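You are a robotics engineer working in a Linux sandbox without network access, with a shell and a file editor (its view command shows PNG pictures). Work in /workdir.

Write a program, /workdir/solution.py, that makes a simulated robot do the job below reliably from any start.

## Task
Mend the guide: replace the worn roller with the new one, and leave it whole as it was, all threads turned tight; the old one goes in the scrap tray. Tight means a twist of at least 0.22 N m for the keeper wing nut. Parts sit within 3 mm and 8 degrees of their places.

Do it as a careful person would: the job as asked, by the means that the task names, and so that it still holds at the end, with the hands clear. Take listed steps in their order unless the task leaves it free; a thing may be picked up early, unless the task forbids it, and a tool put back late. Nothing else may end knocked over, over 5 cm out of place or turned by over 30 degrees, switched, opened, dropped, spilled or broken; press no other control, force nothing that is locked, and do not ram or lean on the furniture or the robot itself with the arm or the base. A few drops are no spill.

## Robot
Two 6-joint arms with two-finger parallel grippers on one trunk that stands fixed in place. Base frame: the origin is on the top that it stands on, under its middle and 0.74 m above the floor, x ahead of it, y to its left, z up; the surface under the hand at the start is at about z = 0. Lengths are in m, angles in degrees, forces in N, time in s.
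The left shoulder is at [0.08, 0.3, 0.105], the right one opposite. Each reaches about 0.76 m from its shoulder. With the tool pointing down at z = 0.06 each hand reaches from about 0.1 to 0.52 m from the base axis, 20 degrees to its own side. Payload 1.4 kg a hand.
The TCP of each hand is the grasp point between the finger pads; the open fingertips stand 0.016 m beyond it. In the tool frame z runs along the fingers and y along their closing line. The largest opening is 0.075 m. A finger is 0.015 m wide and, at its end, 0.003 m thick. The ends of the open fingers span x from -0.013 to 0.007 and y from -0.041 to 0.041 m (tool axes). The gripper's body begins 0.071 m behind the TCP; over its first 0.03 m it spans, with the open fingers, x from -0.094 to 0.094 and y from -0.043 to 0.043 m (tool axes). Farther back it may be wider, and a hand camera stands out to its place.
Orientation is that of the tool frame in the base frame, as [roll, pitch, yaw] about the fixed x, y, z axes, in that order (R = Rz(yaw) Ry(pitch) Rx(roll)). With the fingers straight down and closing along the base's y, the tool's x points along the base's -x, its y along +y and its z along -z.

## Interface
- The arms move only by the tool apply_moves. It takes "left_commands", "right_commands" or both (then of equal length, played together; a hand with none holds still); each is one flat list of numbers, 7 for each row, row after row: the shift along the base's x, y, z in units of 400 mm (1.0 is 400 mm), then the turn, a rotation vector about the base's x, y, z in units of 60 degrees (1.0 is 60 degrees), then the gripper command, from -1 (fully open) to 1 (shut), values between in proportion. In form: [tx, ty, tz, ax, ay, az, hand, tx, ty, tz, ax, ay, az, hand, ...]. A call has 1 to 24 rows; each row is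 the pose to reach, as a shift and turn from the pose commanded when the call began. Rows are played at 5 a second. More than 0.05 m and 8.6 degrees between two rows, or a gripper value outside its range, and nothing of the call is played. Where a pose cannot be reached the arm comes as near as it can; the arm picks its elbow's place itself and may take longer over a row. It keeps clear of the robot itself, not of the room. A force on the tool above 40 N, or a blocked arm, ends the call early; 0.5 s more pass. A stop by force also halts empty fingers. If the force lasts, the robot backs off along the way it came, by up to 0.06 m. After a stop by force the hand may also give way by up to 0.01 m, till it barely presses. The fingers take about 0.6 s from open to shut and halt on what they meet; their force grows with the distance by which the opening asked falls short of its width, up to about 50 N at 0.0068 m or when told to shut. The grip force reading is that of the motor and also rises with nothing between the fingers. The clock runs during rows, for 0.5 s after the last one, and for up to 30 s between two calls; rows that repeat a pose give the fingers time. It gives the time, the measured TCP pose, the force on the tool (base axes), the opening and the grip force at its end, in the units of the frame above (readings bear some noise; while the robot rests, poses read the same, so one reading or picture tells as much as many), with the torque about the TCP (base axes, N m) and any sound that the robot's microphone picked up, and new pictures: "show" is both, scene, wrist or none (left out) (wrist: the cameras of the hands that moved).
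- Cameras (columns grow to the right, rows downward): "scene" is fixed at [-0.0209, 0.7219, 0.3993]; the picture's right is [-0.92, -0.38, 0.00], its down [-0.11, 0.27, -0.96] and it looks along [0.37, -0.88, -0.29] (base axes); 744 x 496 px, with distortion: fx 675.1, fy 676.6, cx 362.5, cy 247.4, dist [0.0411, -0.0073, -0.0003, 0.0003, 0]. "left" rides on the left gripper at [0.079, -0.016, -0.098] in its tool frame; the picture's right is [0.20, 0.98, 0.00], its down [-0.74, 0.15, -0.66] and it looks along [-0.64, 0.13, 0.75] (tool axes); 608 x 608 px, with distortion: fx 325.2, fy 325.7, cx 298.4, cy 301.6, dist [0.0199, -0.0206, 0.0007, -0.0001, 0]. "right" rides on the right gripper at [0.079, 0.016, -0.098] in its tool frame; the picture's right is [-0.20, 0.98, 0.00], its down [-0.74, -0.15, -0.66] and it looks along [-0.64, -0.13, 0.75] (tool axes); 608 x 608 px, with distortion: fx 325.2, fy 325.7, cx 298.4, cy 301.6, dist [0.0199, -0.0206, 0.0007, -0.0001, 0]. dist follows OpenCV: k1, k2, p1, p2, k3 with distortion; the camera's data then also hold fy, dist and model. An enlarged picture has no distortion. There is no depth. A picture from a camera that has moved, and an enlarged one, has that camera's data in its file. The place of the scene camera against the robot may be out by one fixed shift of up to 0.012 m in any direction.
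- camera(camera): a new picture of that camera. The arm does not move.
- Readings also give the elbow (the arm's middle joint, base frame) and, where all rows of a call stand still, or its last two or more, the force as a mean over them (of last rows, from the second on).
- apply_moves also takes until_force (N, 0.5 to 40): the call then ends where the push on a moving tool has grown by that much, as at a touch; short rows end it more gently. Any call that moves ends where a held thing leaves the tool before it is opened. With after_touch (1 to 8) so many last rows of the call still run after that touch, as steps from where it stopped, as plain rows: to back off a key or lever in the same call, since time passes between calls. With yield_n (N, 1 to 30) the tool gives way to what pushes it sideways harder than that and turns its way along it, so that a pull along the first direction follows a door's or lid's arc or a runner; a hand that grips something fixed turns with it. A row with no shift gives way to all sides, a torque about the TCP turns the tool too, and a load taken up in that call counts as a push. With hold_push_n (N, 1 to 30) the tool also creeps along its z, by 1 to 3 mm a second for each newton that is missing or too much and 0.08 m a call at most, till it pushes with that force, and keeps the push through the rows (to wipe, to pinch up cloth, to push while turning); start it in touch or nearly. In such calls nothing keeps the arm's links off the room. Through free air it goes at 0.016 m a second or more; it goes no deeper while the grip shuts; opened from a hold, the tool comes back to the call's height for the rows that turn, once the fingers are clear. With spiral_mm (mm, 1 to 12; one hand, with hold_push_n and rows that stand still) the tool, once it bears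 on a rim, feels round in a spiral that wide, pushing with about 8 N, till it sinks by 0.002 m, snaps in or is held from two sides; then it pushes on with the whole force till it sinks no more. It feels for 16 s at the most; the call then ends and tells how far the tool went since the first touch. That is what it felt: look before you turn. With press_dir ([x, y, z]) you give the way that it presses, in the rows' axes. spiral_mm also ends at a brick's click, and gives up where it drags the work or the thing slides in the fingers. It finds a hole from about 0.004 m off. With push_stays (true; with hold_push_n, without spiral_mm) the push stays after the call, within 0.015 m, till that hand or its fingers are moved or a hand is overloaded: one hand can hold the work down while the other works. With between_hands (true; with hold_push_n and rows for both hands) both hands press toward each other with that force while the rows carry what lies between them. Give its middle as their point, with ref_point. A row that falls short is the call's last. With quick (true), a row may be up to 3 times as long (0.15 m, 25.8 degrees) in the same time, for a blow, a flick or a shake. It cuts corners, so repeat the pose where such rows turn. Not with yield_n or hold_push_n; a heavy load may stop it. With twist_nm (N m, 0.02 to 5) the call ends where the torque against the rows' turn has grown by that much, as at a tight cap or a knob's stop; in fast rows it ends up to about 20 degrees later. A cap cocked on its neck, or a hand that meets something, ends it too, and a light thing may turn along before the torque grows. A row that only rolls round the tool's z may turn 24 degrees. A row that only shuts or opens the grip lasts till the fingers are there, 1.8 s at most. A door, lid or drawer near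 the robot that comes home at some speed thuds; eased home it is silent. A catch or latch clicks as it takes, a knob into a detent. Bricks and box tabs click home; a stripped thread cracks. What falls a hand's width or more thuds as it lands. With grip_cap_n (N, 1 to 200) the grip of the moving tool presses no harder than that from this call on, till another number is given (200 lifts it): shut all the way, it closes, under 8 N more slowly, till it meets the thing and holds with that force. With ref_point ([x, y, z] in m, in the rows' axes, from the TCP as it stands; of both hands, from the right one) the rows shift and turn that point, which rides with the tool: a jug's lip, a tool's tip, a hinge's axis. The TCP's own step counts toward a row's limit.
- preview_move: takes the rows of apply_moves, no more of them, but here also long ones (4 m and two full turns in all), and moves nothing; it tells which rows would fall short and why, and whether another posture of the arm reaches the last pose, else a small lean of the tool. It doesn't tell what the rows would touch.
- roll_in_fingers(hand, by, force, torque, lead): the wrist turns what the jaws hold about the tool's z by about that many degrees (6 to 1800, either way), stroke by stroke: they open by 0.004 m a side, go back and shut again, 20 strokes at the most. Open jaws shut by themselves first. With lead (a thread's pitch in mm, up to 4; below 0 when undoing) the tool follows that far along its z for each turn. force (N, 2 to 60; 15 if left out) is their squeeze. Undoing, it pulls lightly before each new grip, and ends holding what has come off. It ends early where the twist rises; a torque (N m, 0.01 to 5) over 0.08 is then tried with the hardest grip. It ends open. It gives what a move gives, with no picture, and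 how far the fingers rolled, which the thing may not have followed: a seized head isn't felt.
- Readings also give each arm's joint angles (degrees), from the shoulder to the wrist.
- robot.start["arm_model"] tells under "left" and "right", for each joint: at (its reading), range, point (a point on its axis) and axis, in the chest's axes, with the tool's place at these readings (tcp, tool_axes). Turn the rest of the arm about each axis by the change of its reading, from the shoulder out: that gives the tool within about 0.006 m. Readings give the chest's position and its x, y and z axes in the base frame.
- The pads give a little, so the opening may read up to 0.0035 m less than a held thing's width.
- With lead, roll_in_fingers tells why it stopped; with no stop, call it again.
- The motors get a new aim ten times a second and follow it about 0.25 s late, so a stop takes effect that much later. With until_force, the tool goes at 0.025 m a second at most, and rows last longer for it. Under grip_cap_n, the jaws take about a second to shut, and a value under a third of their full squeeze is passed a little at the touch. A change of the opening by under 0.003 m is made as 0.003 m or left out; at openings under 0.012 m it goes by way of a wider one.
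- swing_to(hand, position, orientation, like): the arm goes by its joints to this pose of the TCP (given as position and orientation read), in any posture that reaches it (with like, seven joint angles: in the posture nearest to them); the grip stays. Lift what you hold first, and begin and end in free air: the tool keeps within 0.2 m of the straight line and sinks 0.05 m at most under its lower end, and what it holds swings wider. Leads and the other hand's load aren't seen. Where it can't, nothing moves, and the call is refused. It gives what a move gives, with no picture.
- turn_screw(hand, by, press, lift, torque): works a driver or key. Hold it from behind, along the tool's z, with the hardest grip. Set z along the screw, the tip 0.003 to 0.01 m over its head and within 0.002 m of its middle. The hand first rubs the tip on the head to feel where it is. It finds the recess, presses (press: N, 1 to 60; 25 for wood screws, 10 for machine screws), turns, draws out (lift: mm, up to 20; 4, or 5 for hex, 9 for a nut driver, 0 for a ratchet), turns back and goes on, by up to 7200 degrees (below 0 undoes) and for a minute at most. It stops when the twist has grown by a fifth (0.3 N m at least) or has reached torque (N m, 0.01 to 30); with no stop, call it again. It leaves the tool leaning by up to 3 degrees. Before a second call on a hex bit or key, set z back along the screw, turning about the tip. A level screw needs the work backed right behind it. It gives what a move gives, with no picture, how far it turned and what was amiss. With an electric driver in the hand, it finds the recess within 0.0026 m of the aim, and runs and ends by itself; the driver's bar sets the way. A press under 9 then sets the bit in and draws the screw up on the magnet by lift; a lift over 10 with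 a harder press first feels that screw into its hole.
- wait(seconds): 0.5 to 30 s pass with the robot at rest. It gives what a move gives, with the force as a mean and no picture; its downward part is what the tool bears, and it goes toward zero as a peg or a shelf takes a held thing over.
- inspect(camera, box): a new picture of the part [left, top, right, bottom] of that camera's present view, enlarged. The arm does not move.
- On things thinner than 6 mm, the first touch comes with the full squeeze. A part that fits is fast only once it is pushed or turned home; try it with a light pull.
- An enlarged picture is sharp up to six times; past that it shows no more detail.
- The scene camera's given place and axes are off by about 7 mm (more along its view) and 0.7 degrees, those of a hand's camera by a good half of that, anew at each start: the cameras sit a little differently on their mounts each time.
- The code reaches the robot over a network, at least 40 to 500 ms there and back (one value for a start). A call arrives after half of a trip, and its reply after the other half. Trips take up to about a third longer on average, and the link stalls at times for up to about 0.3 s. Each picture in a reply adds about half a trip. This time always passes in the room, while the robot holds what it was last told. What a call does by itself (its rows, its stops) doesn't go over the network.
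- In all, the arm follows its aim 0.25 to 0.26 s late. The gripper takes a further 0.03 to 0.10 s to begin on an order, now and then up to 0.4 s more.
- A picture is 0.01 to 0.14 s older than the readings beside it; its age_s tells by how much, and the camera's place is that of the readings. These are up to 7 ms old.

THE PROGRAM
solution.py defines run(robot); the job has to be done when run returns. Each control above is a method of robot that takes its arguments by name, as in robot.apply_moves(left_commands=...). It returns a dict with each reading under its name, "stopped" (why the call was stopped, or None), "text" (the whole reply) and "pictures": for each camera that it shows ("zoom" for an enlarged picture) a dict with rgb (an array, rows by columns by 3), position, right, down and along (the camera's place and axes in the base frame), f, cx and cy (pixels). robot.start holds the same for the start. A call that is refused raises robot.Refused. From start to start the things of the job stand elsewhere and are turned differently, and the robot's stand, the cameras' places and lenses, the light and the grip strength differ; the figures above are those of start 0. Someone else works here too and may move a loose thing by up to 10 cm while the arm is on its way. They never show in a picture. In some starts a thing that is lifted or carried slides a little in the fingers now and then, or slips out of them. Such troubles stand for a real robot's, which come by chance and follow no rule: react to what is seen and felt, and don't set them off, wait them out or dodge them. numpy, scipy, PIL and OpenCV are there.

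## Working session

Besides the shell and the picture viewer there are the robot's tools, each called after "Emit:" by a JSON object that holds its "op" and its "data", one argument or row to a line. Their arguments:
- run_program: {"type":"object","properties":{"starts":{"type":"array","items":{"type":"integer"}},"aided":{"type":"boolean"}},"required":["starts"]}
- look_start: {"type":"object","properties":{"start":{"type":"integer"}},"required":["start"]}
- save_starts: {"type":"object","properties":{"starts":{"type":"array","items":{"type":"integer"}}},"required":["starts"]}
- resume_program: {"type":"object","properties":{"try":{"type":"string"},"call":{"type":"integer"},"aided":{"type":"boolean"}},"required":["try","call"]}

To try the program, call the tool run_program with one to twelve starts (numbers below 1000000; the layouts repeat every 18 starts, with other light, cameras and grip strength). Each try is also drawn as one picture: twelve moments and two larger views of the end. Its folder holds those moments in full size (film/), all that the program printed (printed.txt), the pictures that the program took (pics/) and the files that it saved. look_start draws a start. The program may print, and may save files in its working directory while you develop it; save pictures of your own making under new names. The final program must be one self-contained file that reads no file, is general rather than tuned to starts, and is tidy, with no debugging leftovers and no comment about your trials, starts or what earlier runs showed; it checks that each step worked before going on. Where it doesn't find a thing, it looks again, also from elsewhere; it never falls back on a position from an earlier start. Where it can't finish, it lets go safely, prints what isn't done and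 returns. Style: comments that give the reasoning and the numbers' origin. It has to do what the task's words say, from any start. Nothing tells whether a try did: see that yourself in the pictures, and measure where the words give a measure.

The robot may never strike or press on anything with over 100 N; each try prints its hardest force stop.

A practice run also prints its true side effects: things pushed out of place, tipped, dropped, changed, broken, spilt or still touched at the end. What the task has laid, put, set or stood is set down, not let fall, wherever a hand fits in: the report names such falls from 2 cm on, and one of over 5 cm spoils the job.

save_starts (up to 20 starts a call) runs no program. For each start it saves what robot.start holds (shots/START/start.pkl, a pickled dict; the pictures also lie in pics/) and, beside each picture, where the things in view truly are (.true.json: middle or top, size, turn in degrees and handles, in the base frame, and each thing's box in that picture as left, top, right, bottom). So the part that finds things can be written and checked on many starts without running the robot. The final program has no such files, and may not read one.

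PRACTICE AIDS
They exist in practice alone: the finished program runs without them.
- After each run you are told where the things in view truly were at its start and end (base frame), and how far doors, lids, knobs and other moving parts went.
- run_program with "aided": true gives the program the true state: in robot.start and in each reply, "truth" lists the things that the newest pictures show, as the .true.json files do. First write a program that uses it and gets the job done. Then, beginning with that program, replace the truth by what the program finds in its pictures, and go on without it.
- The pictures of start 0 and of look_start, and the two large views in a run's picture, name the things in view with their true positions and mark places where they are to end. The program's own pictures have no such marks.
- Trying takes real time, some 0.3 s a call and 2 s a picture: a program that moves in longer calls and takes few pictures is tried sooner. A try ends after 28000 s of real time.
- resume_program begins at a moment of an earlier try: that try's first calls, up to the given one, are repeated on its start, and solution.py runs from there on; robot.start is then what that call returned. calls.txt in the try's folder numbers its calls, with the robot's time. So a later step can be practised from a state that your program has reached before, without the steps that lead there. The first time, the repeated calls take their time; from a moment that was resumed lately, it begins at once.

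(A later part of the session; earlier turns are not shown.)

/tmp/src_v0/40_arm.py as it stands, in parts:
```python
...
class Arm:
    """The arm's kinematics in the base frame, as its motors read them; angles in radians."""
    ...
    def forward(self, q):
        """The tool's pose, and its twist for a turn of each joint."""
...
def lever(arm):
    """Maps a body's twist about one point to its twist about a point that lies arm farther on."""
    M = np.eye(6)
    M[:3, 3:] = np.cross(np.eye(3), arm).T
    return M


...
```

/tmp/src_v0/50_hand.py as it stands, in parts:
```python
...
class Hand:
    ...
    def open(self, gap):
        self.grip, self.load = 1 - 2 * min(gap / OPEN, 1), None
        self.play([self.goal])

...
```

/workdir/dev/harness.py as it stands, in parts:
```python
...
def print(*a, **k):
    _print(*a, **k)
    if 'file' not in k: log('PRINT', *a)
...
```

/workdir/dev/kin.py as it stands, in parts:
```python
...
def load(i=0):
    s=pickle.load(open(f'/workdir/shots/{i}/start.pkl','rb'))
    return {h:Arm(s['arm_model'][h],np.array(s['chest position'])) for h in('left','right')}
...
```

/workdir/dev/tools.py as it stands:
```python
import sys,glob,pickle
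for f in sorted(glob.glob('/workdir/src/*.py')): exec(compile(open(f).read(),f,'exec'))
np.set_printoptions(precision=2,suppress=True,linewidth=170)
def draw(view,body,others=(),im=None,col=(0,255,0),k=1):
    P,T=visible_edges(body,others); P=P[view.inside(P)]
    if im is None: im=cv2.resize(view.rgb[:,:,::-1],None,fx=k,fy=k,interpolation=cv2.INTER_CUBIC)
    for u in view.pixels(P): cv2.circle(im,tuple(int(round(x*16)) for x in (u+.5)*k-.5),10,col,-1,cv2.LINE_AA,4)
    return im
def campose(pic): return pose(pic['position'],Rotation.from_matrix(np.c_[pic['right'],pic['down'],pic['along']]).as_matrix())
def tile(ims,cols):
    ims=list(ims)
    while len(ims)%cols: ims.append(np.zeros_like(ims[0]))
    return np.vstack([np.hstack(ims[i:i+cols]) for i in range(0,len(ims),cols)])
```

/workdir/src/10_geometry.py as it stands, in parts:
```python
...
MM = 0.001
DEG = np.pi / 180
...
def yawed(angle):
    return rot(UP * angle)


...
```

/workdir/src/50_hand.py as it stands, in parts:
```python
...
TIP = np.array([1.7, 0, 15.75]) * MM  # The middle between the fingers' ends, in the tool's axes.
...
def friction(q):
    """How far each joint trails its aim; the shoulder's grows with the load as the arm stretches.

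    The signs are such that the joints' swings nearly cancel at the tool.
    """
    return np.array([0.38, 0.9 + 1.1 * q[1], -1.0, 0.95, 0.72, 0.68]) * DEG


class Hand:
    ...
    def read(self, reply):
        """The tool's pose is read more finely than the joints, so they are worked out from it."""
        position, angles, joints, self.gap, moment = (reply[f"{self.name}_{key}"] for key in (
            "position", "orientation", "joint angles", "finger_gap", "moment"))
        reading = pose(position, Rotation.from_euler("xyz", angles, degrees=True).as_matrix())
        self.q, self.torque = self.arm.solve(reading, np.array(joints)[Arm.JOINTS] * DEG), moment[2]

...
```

```bash
cd /workdir; cat > /tmp/an.py <<'E'
exec(open('/workdir/dev/tools.py').read())
np.set_printoptions(precision=2,suppress=True,linewidth=200)
D={s:pickle.load(open(f'runs/013_start{s}/data.pkl','rb')) for s in (1,11,3,8,10,12,17)}
arm=Arm(pickle.load(open('shots/1/start.pkl','rb')),'left')
for P in ('P1','P2','P3'):
    q0=[x[4] for x in D[1] if x[0]==P][0]; T,J=arm.forward(q0); J=(lever(T[:3,:3]@TIP)@J)[:3]; J=yawed(-.2)@J; sg=np.sign(friction(q0))
    print(P,(q0/DEG).round(),'assumed b',abs(friction(q0))/DEG)
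    if P=='P1':
      for s in D:
        e=np.array([x[5]*x[2]*-sg for x in D[s] if x[0]==P and x[1]=='b']); print('   b',s,e.mean(0)/DEG, 'mean err',np.mean([x[5] for x in D[s] if x[0]==P and x[1]!='b'],0)/DEG)
    for pn in 'ABCDEGHIJK':
        E=[];H=[];PH=[];per=[]
        for s in D:
            m=np.mean([x[5] for x in D[s] if x[0]==P and x[1]!='b'],0)
            r=[x for x in D[s] if x[0]==P and x[1]==pn]; E+=[x[5]-m for x in r]; H+=[x[2] for x in r]; PH+=[x[3] for x in r]
            per.append(np.sqrt(np.mean([(J[2]@(x[5]-m))**2 for x in r]))/MM)
        E=np.array(E); c=np.linalg.lstsq(np.c_[H,PH],E,rcond=None)[0]
        print('  ',pn,'rms',np.sqrt(((E@J.T)**2).mean(0))/MM,'joint',np.sqrt((E**2).mean(0))/DEG,'hist',(c[0]*sg/DEG)[1:4],'phase',(c[1]*sg/DEG)[1:4],'z per start',np.round(per,1))
E
python3 /tmp/an.py
```

```text
P1 [-11.  35.  57.  68.  90.   0.] assumed b [0.38 1.58 1.   0.95 0.72 0.68]
   b 1 [0.29 1.7  1.36 1.06 0.75 0.68] mean err [-0.05  0.11 -0.2   0.1   0.06 -0.02]
   b 11 [0.18 1.4  1.09 0.89 0.55 0.38] mean err [ 0.06 -0.09  0.25 -0.11  0.06  0.11]
   b 3 [0.25 1.49 1.13 1.06 0.8  0.52] mean err [ 0.09 -0.14  0.33 -0.2   0.07  0.07]
   b 8 [0.3  1.5  1.02 0.76 0.81 0.4 ] mean err [ 0.06 -0.06  0.34 -0.2   0.04  0.  ]
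   b 10 [0.34 1.59 1.28 1.14 0.92 0.55] mean err [ 0.08 -0.07  0.52 -0.29 -0.08  0.05]
   b 12 [0.29 1.46 1.2  1.09 0.78 0.72] mean err [ 0.01  0.08  0.16 -0.12 -0.03  0.17]
   b 17 [0.35 1.32 0.83 0.59 0.69 0.66] mean err [ 0.01 -0.08  0.15 -0.06  0.05 -0.02]
   A rms [1.11 0.85 2.11] joint [0.12 0.31 0.56 0.27 0.1  0.14] hist [-0.01  0.01 -0.01] phase [ 0.09  0.06 -0.  ] z per start [2.2 1.4 1.2 2.  0.6 4.2 1. ]
   B rms [0.76 0.85 1.51] joint [0.11 0.28 0.4  0.23 0.11 0.14] hist [ 0.02 -0.05 -0.05] phase [ 0.01 -0.05 -0.06] z per start [0.7 1.3 0.7 2.  2.4 1.4 1.3]
   C rms [0.76 0.83 2.69] joint [0.11 0.29 0.37 0.21 0.15 0.13] hist [ 0.02 -0.08 -0.02] phase [0.12 0.03 0.02] z per start [5.3 2.1 1.1 2.5 2.6 1.3 1.4]
   D rms [1.06 0.79 2.11] joint [0.1  0.25 0.64 0.33 0.08 0.11] hist [-0.04 -0.24 -0.13] phase [-0.08 -0.18 -0.13] z per start [2.7 1.9 1.1 2.  2.9 2.2 1.1]
   E rms [0.77 0.76 2.29] joint [0.1  0.26 0.31 0.18 0.1  0.11] hist [ 0.03 -0.01  0.01] phase [ 0.08 -0.07 -0.05] z per start [2.9 2.9 1.  1.9 3.2 1.4 1.8]
   G rms [1.05 1.24 2.36] joint [0.13 0.23 0.54 0.31 0.2  0.17] hist [-0.01 -0.06  0.02] phase [ 0.09 -0.15 -0.03] z per start [3.3 2.6 2.4 1.4 3.1 1.4 1.4]
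   H rms [0.66 0.8  2.75] joint [0.09 0.38 0.36 0.19 0.11 0.08] hist [0.13 0.11 0.06] phase [0.27 0.02 0.01] z per start [4.6 2.4 1.6 1.8 2.1 3.  2.6]
   I rms [1.68 1.21 4.16] joint [0.17 0.51 0.75 0.41 0.12 0.14] hist [0.09 0.16 0.06] phase [-0.07  0.18 -0.03] z per start [4.4 2.1 2.4 2.3 4.5 7.3 3.5]
   J rms [1.27 0.97 2.25] joint [0.11 0.33 0.59 0.38 0.14 0.15] hist [-0.01  0.1   0.06] phase [0.13 0.09 0.16] z per start [2.8 2.6 1.2 2.8 2.9 1.6 1. ]
   K rms [2.03 1.32 2.62] joint [0.17 0.44 1.06 0.48 0.1  0.16] hist [0.06 0.23 0.12] phase [-0.14 -0.24 -0.08] z per start [3.5 2.5 1.2 1.6 4.4 1.4 2.2]
P2 [-11.  27.  69.  72.  90.   0.] assumed b [0.38 1.43 1.   0.95 0.72 0.68]
   A rms [0.85 0.6  1.34] joint [0.09 0.24 0.43 0.25 0.07 0.12] hist [ 0.02  0.01 -0.  ] phase [0.07 0.11 0.02] z per start [1.6 1.1 1.  1.3 2.  0.6 1.3]
   B rms [0.84 0.73 0.81] joint [0.1  0.22 0.32 0.18 0.09 0.11] hist [0.04 0.06 0.  ] phase [ 0.05  0.04 -0.02] z per start [0.5 1.  0.6 1.  1.2 0.6 0.5]
   C rms [0.79 0.71 1.84] joint [0.09 0.26 0.34 0.2  0.15 0.13] hist [ 0.01 -0.05 -0.03] phase [ 0.15 -0.04 -0.02] z per start [2.6 1.2 1.2 2.6 1.6 1.6 1.6]
   D rms [0.89 0.75 1.15] joint [0.1  0.22 0.42 0.28 0.07 0.12] hist [0.02 0.07 0.05] phase [ 0.02 -0.1  -0.14] z per start [1.8 1.3 1.  0.5 1.  0.7 1.3]
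   E rms [0.78 0.61 1.28] joint [0.08 0.17 0.35 0.19 0.06 0.11] hist [ 0.03  0.   -0.  ] phase [ 0.02 -0.01 -0.03] z per start [2.2 0.8 0.7 0.5 1.4 1.6 0.6]
   G rms [0.69 0.74 1.9 ] joint [0.09 0.29 0.4  0.27 0.19 0.15] hist [0.11 0.14 0.12] phase [ 0.13 -0.14 -0.1 ] z per start [2.5 0.6 2.  1.7 2.5 1.1 2. ]
   H rms [0.58 0.8  1.61] joint [0.11 0.27 0.23 0.14 0.06 0.1 ] hist [0.11 0.09 0.04] phase [0.24 0.06 0.01] z per start [1.5 2.4 1.5 1.7 1.4 1.1 1.2]
   I rms [1.92 1.26 2.74] joint [0.17 0.44 0.76 0.43 0.11 0.22] hist [0.02 0.12 0.04] phase [-0.23 -0.21 -0.23] z per start [2.8 3.6 1.5 2.7 2.2 3.5 2.3]
   J rms [1.11 0.88 1.83] joint [0.12 0.32 0.46 0.31 0.14 0.17] hist [ 0.01 -0.   -0.06] phase [-0.04 -0.07  0.04] z per start [1.6 1.6 1.  1.5 3.  2.1 1.4]
   K rms [1.14 0.61 1.16] joint [0.1  0.33 0.43 0.24 0.09 0.15] hist [ 0.03 -0.02  0.02] phase [-0.05 -0.03 -0.04] z per start [0.6 1.2 0.6 1.  2.  0.8 1.2]
P3 [-11.   1. 103.  54.  90.   0.] assumed b [0.38 0.92 1.   0.95 0.72 0.68]
   A rms [0.5  0.43 0.5 ] joint [0.08 0.11 0.13 0.1  0.06 0.07] hist [-0.08 -0.07 -0.02] phase [0.01 0.04 0.02] z per start [0.5 0.3 0.2 0.1 1.1 0.3 0.2]
   B rms [0.35 0.36 0.59] joint [0.07 0.1  0.12 0.1  0.09 0.11] hist [ 0.04  0.   -0.01] phase [-0.01 -0.03  0.02] z per start [0.7 0.1 0.5 0.4 0.1 0.5 1.1]
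   C rms [0.65 0.46 0.81] joint [0.09 0.15 0.15 0.14 0.18 0.12] hist [-0.04 -0.03  0.06] phase [ 0.1  -0.04 -0.03] z per start [1.1 0.5 0.7 0.9 1.1 0.6 0.7]
   D rms [0.47 0.51 0.62] joint [0.08 0.09 0.14 0.11 0.06 0.08] hist [-0.   -0.05 -0.  ] phase [ 0.04 -0.01 -0.05] z per start [0.6 1.  0.6 0.2 0.5 0.6 0.6]
   E rms [0.4  0.35 0.45] joint [0.08 0.09 0.14 0.09 0.09 0.09] hist [-0.03 -0.02  0.  ] phase [-0.05 -0.06 -0.01] z per start [0.5 0.8 0.1 0.5 0.3 0.2 0.6]
   G rms [0.74 0.56 1.15] joint [0.14 0.2  0.13 0.18 0.2  0.16] hist [0.04 0.04 0.11] phase [ 0.12 -0.06 -0.1 ] z per start [1.6 1.  1.4 0.8 1.4 0.7 0.8]
   H rms [0.7  0.52 1.18] joint [0.08 0.2  0.16 0.09 0.09 0.09] hist [-0.06 -0.    0.02] phase [ 0.13 -0.01  0.01] z per start [1.3 1.2 1.2 0.6 1.7 0.9 1. ]
   I rms [1.39 0.7  1.47] joint [0.12 0.36 0.47 0.24 0.15 0.19] hist [-0.18 -0.25 -0.12] phase [0.12 0.22 0.06] z per start [1.3 2.4 1.5 0.7 1.  0.6 1.8]
   J rms [0.91 0.53 1.38] joint [0.14 0.18 0.3  0.26 0.16 0.15] hist [-0.06 -0.12 -0.08] phase [-0.03  0.06  0.15] z per start [2.7 0.9 0.3 0.9 1.2 1.5 0.8]
   K rms [0.48 0.44 0.89] joint [0.07 0.19 0.15 0.12 0.07 0.09] hist [ 0.04 -0.02 -0.06] phase [-0.07  0.03  0.01] z per start [0.3 2.1 0.5 0.4 0.5 0.7 0.1]
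```

```bash
cd /workdir; ls -la . src dev; wc -l src/*
```

```text
.:
total 112
drwxr-xr-x  9 agent agent  4096 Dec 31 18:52 .
drwxr-xr-x 22 root  root   4096 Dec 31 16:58 ..
drwxr-xr-x  2 agent agent  4096 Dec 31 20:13 __pycache__
drwxr-xr-x  3 agent agent  4096 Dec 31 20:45 dev
drwxr-xr-x  2 agent agent  4096 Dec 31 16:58 pics
drwxr-xr-x 37 agent agent  4096 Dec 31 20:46 runs
drwxr-xr-x 20 agent agent  4096 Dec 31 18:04 shots
-rw-r--r--  1 agent agent 67016 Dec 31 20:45 solution.py
drwxr-xr-x  2 agent agent  4096 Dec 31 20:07 src
drwxr-xr-x  3 agent agent  4096 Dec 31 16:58 start0

dev:
total 104
drwxr-xr-x 3 agent agent 4096 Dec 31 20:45 .
drwxr-xr-x 9 agent agent 4096 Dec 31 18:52 ..
drwxr-xr-x 2 agent agent 4096 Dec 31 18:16 __pycache__
-rw-r--r-- 1 agent agent 2738 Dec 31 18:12 base.py
-rwxr-xr-x 1 agent agent  229 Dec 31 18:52 build.sh
-rw-r--r-- 1 agent agent  949 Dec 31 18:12 e1.py
-rw-r--r-- 1 agent agent 1526 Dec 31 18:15 e2.py
-rw-r--r-- 1 agent agent  944 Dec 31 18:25 e3.py
-rw-r--r-- 1 agent agent 1180 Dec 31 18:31 e4.py
-rw-r--r-- 1 agent agent 6538 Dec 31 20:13 harness.py
-rw-r--r-- 1 agent agent 2150 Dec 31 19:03 hooks.py
-rw-r--r-- 1 agent agent 1832 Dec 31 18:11 kin.py
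-rw-r--r-- 1 agent agent 4907 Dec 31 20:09 mock.py
-rw-r--r-- 1 agent agent  476 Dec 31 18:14 mont.py
-rw-r--r-- 1 agent agent 1242 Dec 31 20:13 p1.py
-rw-r--r-- 1 agent agent  814 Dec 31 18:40 tools.py
-rw-r--r-- 1 agent agent 9543 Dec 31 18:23 vis.py
-rw-r--r-- 1 agent agent 1680 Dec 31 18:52 x1.py
-rw-r--r-- 1 agent agent 3633 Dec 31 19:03 x2.py
-rw-r--r-- 1 agent agent 2038 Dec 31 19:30 x3.py
-rw-r--r-- 1 agent agent 1477 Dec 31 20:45 x4.py
-rw-r--r-- 1 agent agent 1408 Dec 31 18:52 x_common.py

src:
total 80
drwxr-xr-x 2 agent agent  4096 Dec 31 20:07 .
drwxr-xr-x 9 agent agent  4096 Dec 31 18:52 ..
-rw-r--r-- 1 agent agent  1832 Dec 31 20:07 10_geometry.py
-rw-r--r-- 1 agent agent  7842 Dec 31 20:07 20_shapes.py
-rw-r--r-- 1 agent agent 10826 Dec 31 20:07 30_vision.py
-rw-r--r-- 1 agent agent  5244 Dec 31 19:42 40_arm.py
-rw-r--r-- 1 agent agent 10462 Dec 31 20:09 50_hand.py
-rw-r--r-- 1 agent agent 27183 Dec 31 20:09 60_job.py
   90 src/10_geometry.py
  161 src/20_shapes.py
  210 src/30_vision.py
  109 src/40_arm.py
  230 src/50_hand.py
  561 src/60_job.py
 1361 total
```

```bash
cd /workdir; cat src/10_geometry.py src/20_shapes.py src/30_vision.py
```

```text
import itertools
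from functools import partial

import cv2
import numpy as np
from scipy.spatial import ConvexHull
from scipy.spatial.transform import Rotation

MM = 0.001
DEG = np.pi / 180
UP = np.array([0.0, 0.0, 1.0])


# ---------------------------------------------------------------- geometry
# Poses are 4 x 4 matrices. A twist is a shift followed by a rotation vector.

def pose(position=(0, 0, 0), rotation=None):
    T = np.eye(4)
    T[:3, 3] = position
    if rotation is not None:
        T[:3, :3] = rotation
    return T


def inverse(T):
    return pose(-T[:3, :3].T @ T[:3, 3], T[:3, :3].T)


def carry(T, points):
    return np.asarray(points) @ T[:3, :3].T + T[:3, 3]


def rot(vector):
    return Rotation.from_rotvec(vector).as_matrix()


def rotvec(R):
    return Rotation.from_matrix(R).as_rotvec()


def yawed(angle):
    return rot(UP * angle)


def unit(v):
    return v / np.linalg.norm(v, axis=-1, keepdims=True)


def wrap(angle, period=2 * np.pi):
    return (angle + period / 2) % period - period / 2


def at(x=0, y=0, z=0, yaw=0):
    """A level pose, from millimetres."""
    return pose(np.array([x, y, z]) * MM, yawed(yaw))


def shifted(T, shift):
    return pose(T[:3, 3] + shift, T[:3, :3])


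def raised(T, height):
    return shifted(T, UP * height)


def turned(T, vector, centre):
    R = rot(vector)
    return pose(centre - R @ centre, R) @ T


def twist(start, end):
    return np.r_[end[:3, 3] - start[:3, 3], rotvec(end[:3, :3] @ start[:3, :3].T)]


def twisted(T, step):
    return pose(T[:3, 3] + step[:3], rot(step[3:]) @ T[:3, :3])


def heading(T):
    return np.arctan2(T[1, 0], T[0, 0])


def tilt(T):
    return np.arccos(np.clip(T[2, 2], -1, 1))


def spread(a, b, step):
    count = max(1, round(abs(b - a) / step))
    return a + (b - a) * (np.arange(count) + 0.5) / count


# ------------------------------------------------------------------ shapes

class Solid:
    """A convex piece of a part, which shows edges and hides what lies behind it.

    edges holds samples of [point, tangent, normal of one face, normal of the other];
    side is the (radius, bottom, top, step) of a round wall about the z axis.
    """

    def __init__(self, corners, edges=(), side=None):
        self.corners = np.asarray(corners)
        self.planes = np.unique(ConvexHull(corners).equations.round(7), axis=0)
        self.edges = np.concatenate([np.zeros((0, 4, 3)), *edges])
        self.side = side

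    def outline(self, eye):
        """Points and tangents of the edges that face the eye."""
        sight = unit(eye - self.edges[:, 0])
        facing = np.einsum("ij,ikj->ik", sight, self.edges[:, 2:]).max(1) > 0.03
        points, tangents = [self.edges[facing, 0]], [self.edges[facing, 1]]
        distance = np.hypot(eye[0], eye[1])
        if self.side and distance > 1.05 * self.side[0]:
            radius, *span = self.side
            heights = spread(*span)[:, None] * UP
            for sign in (-1, 1):
                angle = np.arctan2(eye[1], eye[0]) + sign * np.arccos(radius / distance)
                points.append(heights + [radius * np.cos(angle), radius * np.sin(angle), 0])
                tangents.append(np.tile(UP, (len(heights), 1)))
        return np.concatenate(points), np.concatenate(tangents)

    def clearance(self, points):
        """A lower bound of the points' distance from the solid."""
        return (points @ self.planes[:, :3].T + self.planes[:, 3]).max(-1)

    def hides(self, points, eye, margin):
        """Whether the line of sight to each point cuts the solid, grown by margin."""
        a = points @ self.planes[:, :3].T + self.planes[:, 3] - margin
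        b = eye @ self.planes[:, :3].T + self.planes[:, 3] - margin
        cut = a / np.where(a == b, 1, a - b)
        enter = np.where(a > 0, np.where(b < 0, cut, 2), 0).max(1)
        leave = np.where(b > 0, np.where(a < 0, cut, -1), 1).min(1)
        return enter < leave


def circle(radius, z, faces, step, centre=(0, 0)):
    """Edge samples round the z axis; faces are two normals as (outward, upward)."""
    angle = spread(0, 2 * np.pi, step / radius)
    out = np.c_[np.cos(angle), np.sin(angle), 0 * angle]
    return np.stack([out * radius + [*centre, z], np.cross(UP, out),
                     *[out * r + UP * u for r, u in faces]], 1)


def mouths(radius, height, step, centre=(0, 0)):
    """The two rims of a through hole."""
    return [circle(radius, z, [(0, way)] * 2, step, centre) for z, way in ((0, -1), (height, 1))]


def cylinder(radius, height, chamfer, bore=0, step=1.5):
    """From millimetres; bore is the radius of the hole's mouth."""
    r, h, c, bore, step = np.array([radius, height, chamfer, bore, step]) * MM
    profile = [(r - c, 0), (r, c), (r, h - c), (r - c, h)]
    faces = [(0, -1), (0.707, -0.707), (1, 0), (0.707, 0.707), (0, 1)]
    edges = [circle(*profile[i], faces[i:i + 2], step) for i in range(4)]
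    if bore:
        edges += mouths(bore, h, step)
    corners = [(r * np.cos(a), r * np.sin(a), z) for a in spread(0, 2 * np.pi, 0.4) for z in (0, h)]
    return Solid(corners, edges, (r, c, h - c, step))


def prism(outline, bottom, top, step=3, rounded=False, more_edges=()):
    """From millimetres; the outline runs anticlockwise. Rounded corners show no edge."""
    outline, bottom, top, step = np.array(outline) * MM, bottom * MM, top * MM, step * MM
    outline = np.c_[outline, np.zeros(len(outline))]
    sides = np.roll(outline, -1, 0) - outline
    along = unit(sides)
    out = np.cross(along, UP)
    edges = []
    for i, corner in enumerate(outline):
        for z, face in ((bottom, -UP), (top, UP)):
            edges += [[corner + along[i] * s + UP * z, along[i], out[i], face]
                      for s in spread(0, np.linalg.norm(sides[i]), step)]
        if not rounded:
            edges += [[corner + UP * z, UP, out[i - 1], out[i]] for z in spread(bottom, top, step)]
    return Solid(np.r_[outline + UP * bottom, outline + UP * top], [np.array(edges), *more_edges])


def block(x0, x1, y0, y1, bottom, top, step=4):
    return prism([(x0, y0), (x1, y0), (x1, y1), (x0, y1)], bottom, top, step)


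def rounded_outline(half_x, half_y, radius):
    return [(sx * (half_x - radius) + radius * np.cos(a), sy * (half_y - radius) + radius * np.sin(a))
            for k, (sx, sy) in enumerate([(1, 1), (-1, 1), (-1, -1), (1, -1)])
            for a in np.linspace(k, k + 1, 5) * np.pi / 2]


def placed(T, body):
    """A body is a list of (solid, pose)."""
    return [(solid, T @ place) for solid, place in body]


# The world frame is the guide's own: its origin lies on the bench midway between the two
# posts, x points to the bracket's upright wall, y along the posts. All sizes are those of
# the guide's parts; a part's origin is the middle of its underside.
BOARD = 10 * MM
POST_Y = 44 * MM
STUD_TOP = 113 * MM
WING = [(7.5, 2), (15, 5), (20, 13), (20, 19), (17, 22), (13, 21), (7.5, 12)]

BRACKET = [(block(-42, 52, -90, 90, 10, 22), at()), (block(44, 52, -90, 90, 22, 50), at())]
for _y in (-44, 44):
    BRACKET += [(cylinder(6, 62, 0.3, step=2), at(0, _y, 22)),
                (cylinder(4, 30, 1.2, step=1), at(0, _y, 83))]

WASHER = [(cylinder(13.9, 8, 0.65, 7), at())]
ROLLER = [(cylinder(23.1, 44, 0.65, 7, step=2.5), at())]
COLLAR = [(cylinder(11, 8, 0.65, 5), at())]
PLATE = [(prism(rounded_outline(62, 14, 8), 0, 8, 2.5, True,
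                mouths(5 * MM, 8 * MM, 1.5 * MM, (POST_Y, 0))
                + mouths(5 * MM, 8 * MM, 1.5 * MM, (-POST_Y, 0))), at())]
NUT = [(cylinder(9, 12, 0.65, 4.95), at())] + [
    (prism(WING, -2.25, 2.25, 1.5), pose(rotation=yawed(a) @ rot([np.pi / 2, 0, 0]))) for a in (0, np.pi)]
TRAY = [(block(-82, 82, -52, 52, 0, 4), at())] + [
    (wall, at(yaw=a)) for wall in (block(-85, 85, 52, 55, 0, 28), block(82, 85, -52, 52, 0, 28)) for a in (0, np.pi)]

# One finger in the tool's axes, in millimetres, with y counted outward from its pad.
FINGER_TIP = [(-3.6, 0, 16), (7, 0, 15.5), (7.3, 2.9, 15), (-3.6, 2.9, 16)]
FINGER_KNEE = [(-30, 0, -11.5), (8, 0, -11.5), (6.8, 7.7, -11.5), (-30, 7.7, -11.5)]
FINGER_ROOT = [(-70, 1, -58), (10, 1, -58), (8, 25, -58), (-70, 25, -58)]
PAD_EDGES = [((7, 0, 15.5), (-3.6, 0, 16)), ((-3.6, 0, 16), (-17, 0, 2.4)),
             ((-17, 0, 2.4), (-47, 2.2, -29.5))]
BACK_EDGES = [((7.3, 2.9, 15), (6.8, 7.7, -11.5)), ((6.8, 7.7, -11.5), (7.5, 20, -43))]


def finger(side):
    """The finger on the tool's +y or -y side, as two convex pieces."""
    scale = np.array([1, side, 1]) * MM
    edges = []
    for lines, face in ((PAD_EDGES, [0, -side, 0]), (BACK_EDGES, [1, 0, 0])):
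        for a, b in np.array(lines) * scale:
            edges += [[a + (b - a) * s, unit(b - a), face, face] for s in np.linspace(0.1, 0.9, 14)]
    return [Solid(np.array(FINGER_TIP + FINGER_KNEE) * scale, [np.array(edges)]),
            Solid(np.array(FINGER_KNEE + FINGER_ROOT) * scale)]


FINGERS = {side: finger(side) for side in (-1, 1)}
PALM = Solid(np.array(list(itertools.product((-94, 14), (-60, 60), (-110, -58)))) * MM)


def fingers(gap):
    return [(solid, pose((0, side * gap / 2, 0))) for side in FINGERS for solid in FINGERS[side]]


def hull(gap):
    """Points all over the fingers, the gripper's body and the camera, in the tool's axes."""
    rings = np.array([FINGER_TIP, FINGER_KNEE, FINGER_ROOT])
    rings = np.concatenate([np.linspace(a, b, 6) for a, b in zip(rings, rings[1:])])
    one = np.linspace(rings, np.roll(rings, 1, 1), 4, endpoint=False).reshape(-1, 3) * MM + [0, gap / 2, 0]
    body = itertools.product(np.linspace(-94, 94, 11), np.linspace(-43, 43, 6), (-71, -101))
    return np.r_[one, one * [1, -1, 1], np.array(list(body)) * MM]

# ------------------------------------------------------------------ vision
# Things are found by laying the edges of their known shapes on the edges of a picture.

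BINS = 12
RANDOM = np.random.default_rng(0)


class View:
    """A picture without distortion. Points are in the camera's frame."""

    def __init__(self, picture):
        self.rgb = picture["rgb"]
        self.size = np.array(self.rgb.shape[1::-1])
        self.focal = np.array([picture["f"], picture.get("fy", picture["f"])])
        self.centre = np.array([picture["cx"], picture["cy"]])
        if "dist" in picture:
            K = np.r_[np.c_[np.diag(self.focal), self.centre], [UP]]
            maps = cv2.initUndistortRectifyMap(K, np.array(picture["dist"], float), None, K,
                                               self.rgb.shape[1::-1], cv2.CV_32FC1)
            self.rgb = cv2.remap(self.rgb, *maps, cv2.INTER_CUBIC, borderMode=cv2.BORDER_REPLICATE)
        # On a log scale an edge is as strong in the shade as in the light.
        self.log = np.log(cv2.GaussianBlur(self.rgb.astype(np.float32), (0, 0), 0.7) + 20)
        self.distances = None

    def pixels(self, points):
        return points[..., :2] / np.maximum(points[..., 2:], 0.005) * self.focal + self.centre

    def rays(self, pixels):
        flat = (np.atleast_2d(pixels) - self.centre) / self.focal
        return np.c_[flat, np.ones(len(flat))]

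    def inside(self, points):
        pixels = self.pixels(points)
        return (points[..., 2] > 0.02) & ((pixels > 4) & (pixels < self.size - 5)).all(-1)

    def sample(self, image, pixels):
        x, y = np.moveaxis(pixels.astype(np.float32), -1, 0)
        return cv2.remap(image, x, y, cv2.INTER_LINEAR, borderMode=cv2.BORDER_REPLICATE)

    def edge_distances(self):
        """For each of BINS directions, every pixel's distance from an edge that runs that way."""
        if self.distances is None:
            image = cv2.GaussianBlur(self.log, (0, 0), 0.8)
            gx, gy = (cv2.Sobel(image, cv2.CV_32F, *order) / 8 for order in ((1, 0), (0, 1)))
            xx, yy, xy = (gx * gx).sum(2), (gy * gy).sum(2), (gx * gy).sum(2)
            angle = np.arctan2(2 * xy, xx - yy) / 2
            strength = 4000 * np.sqrt((xx + yy) / 2 + np.hypot((xx - yy) / 2, xy))
            edges = cv2.Canny((strength * np.cos(angle)).astype(np.int16),
                              (strength * np.sin(angle)).astype(np.int16), 80, 160, L2gradient=True)
            self.distances = np.stack([
                cv2.distanceTransform(
                    ((edges == 0) | (abs(wrap(angle - k * np.pi / BINS, np.pi)) > 17 * DEG))
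                    .astype(np.uint8), cv2.DIST_L2, 3) for k in range(BINS)])
        return self.distances

    def agreement(self, points, tangents, motions, blur):
        """How well the edge samples lie on like edges after each of many motions, 0 to 1."""
        turns = motions[:, :3, :3].transpose(0, 2, 1).astype(np.float32)
        points = points.astype(np.float32) @ turns + motions[:, None, :3, 3].astype(np.float32)
        tangents = tangents.astype(np.float32) @ turns
        run = tangents[..., :2] * points[..., 2:] - points[..., :2] * tangents[..., 2:]
        way = np.rint(np.arctan2(run[..., 0], -run[..., 1]) * BINS / np.pi).astype(int) % BINS
        pixels = np.rint(self.pixels(points)).astype(int)
        inside = ((pixels >= 0) & (pixels < self.size)).all(-1)
        distance = self.edge_distances()[way, pixels[..., 1] * inside, pixels[..., 0] * inside]
        return np.where(inside, 1 / (1 + (distance / blur) ** 2), 0.25).mean(1)

    def match(self, points, tangents, blur):
        """For each edge sample its normal, the way along it to the nearest edge, and a weight."""
        pixels = self.pixels(points)
        along = unit(self.pixels(points + 1e-4 * tangents) - pixels)
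        normal = np.c_[along[:, 1], -along[:, 0]]
        reach = np.ceil(2.5 * blur) + 1
        steps = np.arange(-reach, reach + 0.1, 0.5)
        lines = pixels[:, None] + steps[:, None] * normal[:, None]
        profile = sum(self.sample(self.log, lines + s * along[:, None]) for s in (-1.5, 0, 1.5)) / 3
        slope = np.linalg.norm(profile[:, 2:] - profile[:, :-2], axis=2)
        before, here, after, steps = slope[:, :-2], slope[:, 1:-1], slope[:, 2:], steps[2:-2]
        weight = ((here >= before) & (here > after)) * here ** 2 / (here ** 2 + 0.04 ** 2) \
            * np.exp(-0.5 * (steps / blur) ** 2)
        best = np.arange(len(points)), weight.argmax(1)
        bend = np.minimum(before[best] - 2 * here[best] + after[best], -1e-9)
        offset = steps[best[1]] + np.clip(0.25 * (before[best] - after[best]) / bend, -0.5, 0.5)
        return normal, offset, weight[best]


def unhidden(points, others, margin):
    seen = np.ones(len(points), bool)
    for solid, place in others:
        back = inverse(place)
        seen &= ~solid.hides(carry(back, points), back[:3, 3], margin)
    return seen


def visible_edges(body, others):
    """Edge samples of a body that the camera sees past its own pieces and the others."""
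    points, tangents, owner = [], [], []
    for i, (solid, place) in enumerate(body):
        p, t = solid.outline(inverse(place)[:3, 3])
        points.append(carry(place, p))
        tangents.append(t @ place[:3, :3].T)
        owner.append(np.full(len(p), i))
    points, tangents, owner = map(np.concatenate, (points, tangents, owner))
    seen = unhidden(points, others, -0.2 * MM)
    for i, piece in enumerate(body):
        seen &= unhidden(points, [piece], -0.2 * MM) | (owner == i)
    return points[seen], tangents[seen]


class Fit:
    """The pose of a body in the camera's frame, from one or more views taken at one place.

    guess is what is believed beforehand, and doubt its standard deviation as a twist along
    and about the axes of the pose pivot. score is the share of the body's edges that the
    last view confirms, and count is how many samples of them it could see.
    """

    def __init__(self, views, body, guess, pivot, doubt, others=(), seek=1000):
        self.body, self.guess, self.pivot, self.others = body, guess, pivot, others
        self.doubt = np.asarray(doubt, float)
        self.state = np.zeros(6)
        self.score, self.count, self.information = 0.0, 0, np.zeros((6, 6))
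        if seek:
            self.seek(views[0], seek)
        for used in range(1, len(views) + 1):
            for blur in (3, 2, 1.4, 1):
                self.refine(views[:used], blur)
        self.pose = self.motions(self.state[None])[0] @ guess

    def motions(self, states):
        steps = states * self.doubt
        local = np.tile(np.eye(4), (len(steps), 1, 1))
        local[:, :3, :3], local[:, :3, 3] = rot(steps[:, 3:]), steps[:, :3]
        return self.pivot @ local @ inverse(self.pivot)

    def edges(self):
        """The motion from the guess so far, and the edge samples that are visible after it."""
        motion = self.motions(self.state[None])[0]
        return motion, *visible_edges(placed(motion @ self.guess, self.body), self.others)

    def seek(self, view, count):
        """Narrow a cloud of random poses down to the best few, as the edges get sharper."""
        states = RANDOM.normal(size=(3 * count, 6))
        for turn in range(9):
            if turn % 3 == 0:
                motion, points, tangents = self.edges()
                some = RANDOM.permutation(np.flatnonzero(view.inside(points)))[:200]
                if len(some) < 10:
                    return
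                back = inverse(motion)
                points, tangents = carry(back, points[some]), tangents[some] @ back[:3, :3].T
            scale = 0.72 ** turn
            merit = view.agreement(points, tangents, self.motions(states), max(1.5, 7 * scale))
            best = states[np.argsort(0.002 * (states ** 2).sum(1) - merit)[:40]]
            states = np.r_[best, RANDOM.choice(best, count) + RANDOM.normal(size=(count, 6)) * 0.45 * scale]
            self.state = best[0]

    def refine(self, views, blur):
        """Gauss-Newton steps on the distances to the nearest edges."""
        first, all_points, all_tangents = self.edges()
        axes = self.pivot[:3, :3]
        for _ in range(3):
            motion = self.motions(self.state[None])[0]
            since = motion @ inverse(first)
            centre = carry(motion, self.pivot[:3, 3])
            information, pull = np.zeros((6, 6)), np.zeros(6)
            for view in views:
                inside = view.inside(carry(since, all_points))
                self.score, self.count = 0.0, inside.sum()
                if self.count < 10:
                    continue
                points = carry(since, all_points[inside])
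                normal, offset, weight = view.match(points, all_tangents[inside] @ since[:3, :3].T, blur)
                across = normal * view.focal
                rate = np.c_[across, -(across * points[:, :2]).sum(1) / points[:, 2]] / points[:, 2:]
                J = np.c_[rate @ axes, np.cross(points - centre, rate) @ axes]
                # Neighbouring samples err alike, so each counts as uncertain by twice the blur.
                information += J.T @ (J * weight[:, None]) / (2 * blur) ** 2
                pull += J.T @ (weight * offset) / (2 * blur) ** 2
                self.score = weight.mean()
            self.information = information
            self.state = self.state + np.linalg.solve(
                information * np.outer(self.doubt, self.doubt) + np.eye(6), pull * self.doubt - self.state)


def scan(view, camera, body, others, places, count):
    """Of many places in the world, the count best for a body that lie apart from each other.

    Places that stand alike and near each other show the same edges, so these are worked
    out once for each group.
    """
    places = inverse(camera) @ np.array(places)
    places = places[view.inside(places[:, :3, 3])]
    eyes = unit(np.einsum("nji,nj->ni", places[:, :3, :3], -places[:, :3, 3]))
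    groups = np.unique(np.rint(eyes * 4), axis=0, return_inverse=True)[1].ravel()
    merit = np.zeros(len(places))
    for group in set(groups):
        members = np.flatnonzero(groups == group)
        middle = places[members[len(members) // 2]]
        points, tangents = visible_edges(placed(middle, body), ())
        some = RANDOM.permutation(len(points))[:120]
        points, tangents = carry(inverse(middle), points[some]), tangents[some] @ middle[:3, :3]
        merit[members] = view.agreement(points, tangents, places[members], 3)
    merit[~unhidden(places[:, :3, 3], others, 0)] = 0
    best = []
    while len(best) < count and merit.any():
        best.append(camera @ places[merit.argmax()])
        merit[np.linalg.norm(places[:, :3, 3] - places[merit.argmax(), :3, 3], axis=1) < 15 * MM] = 0
    return best
```

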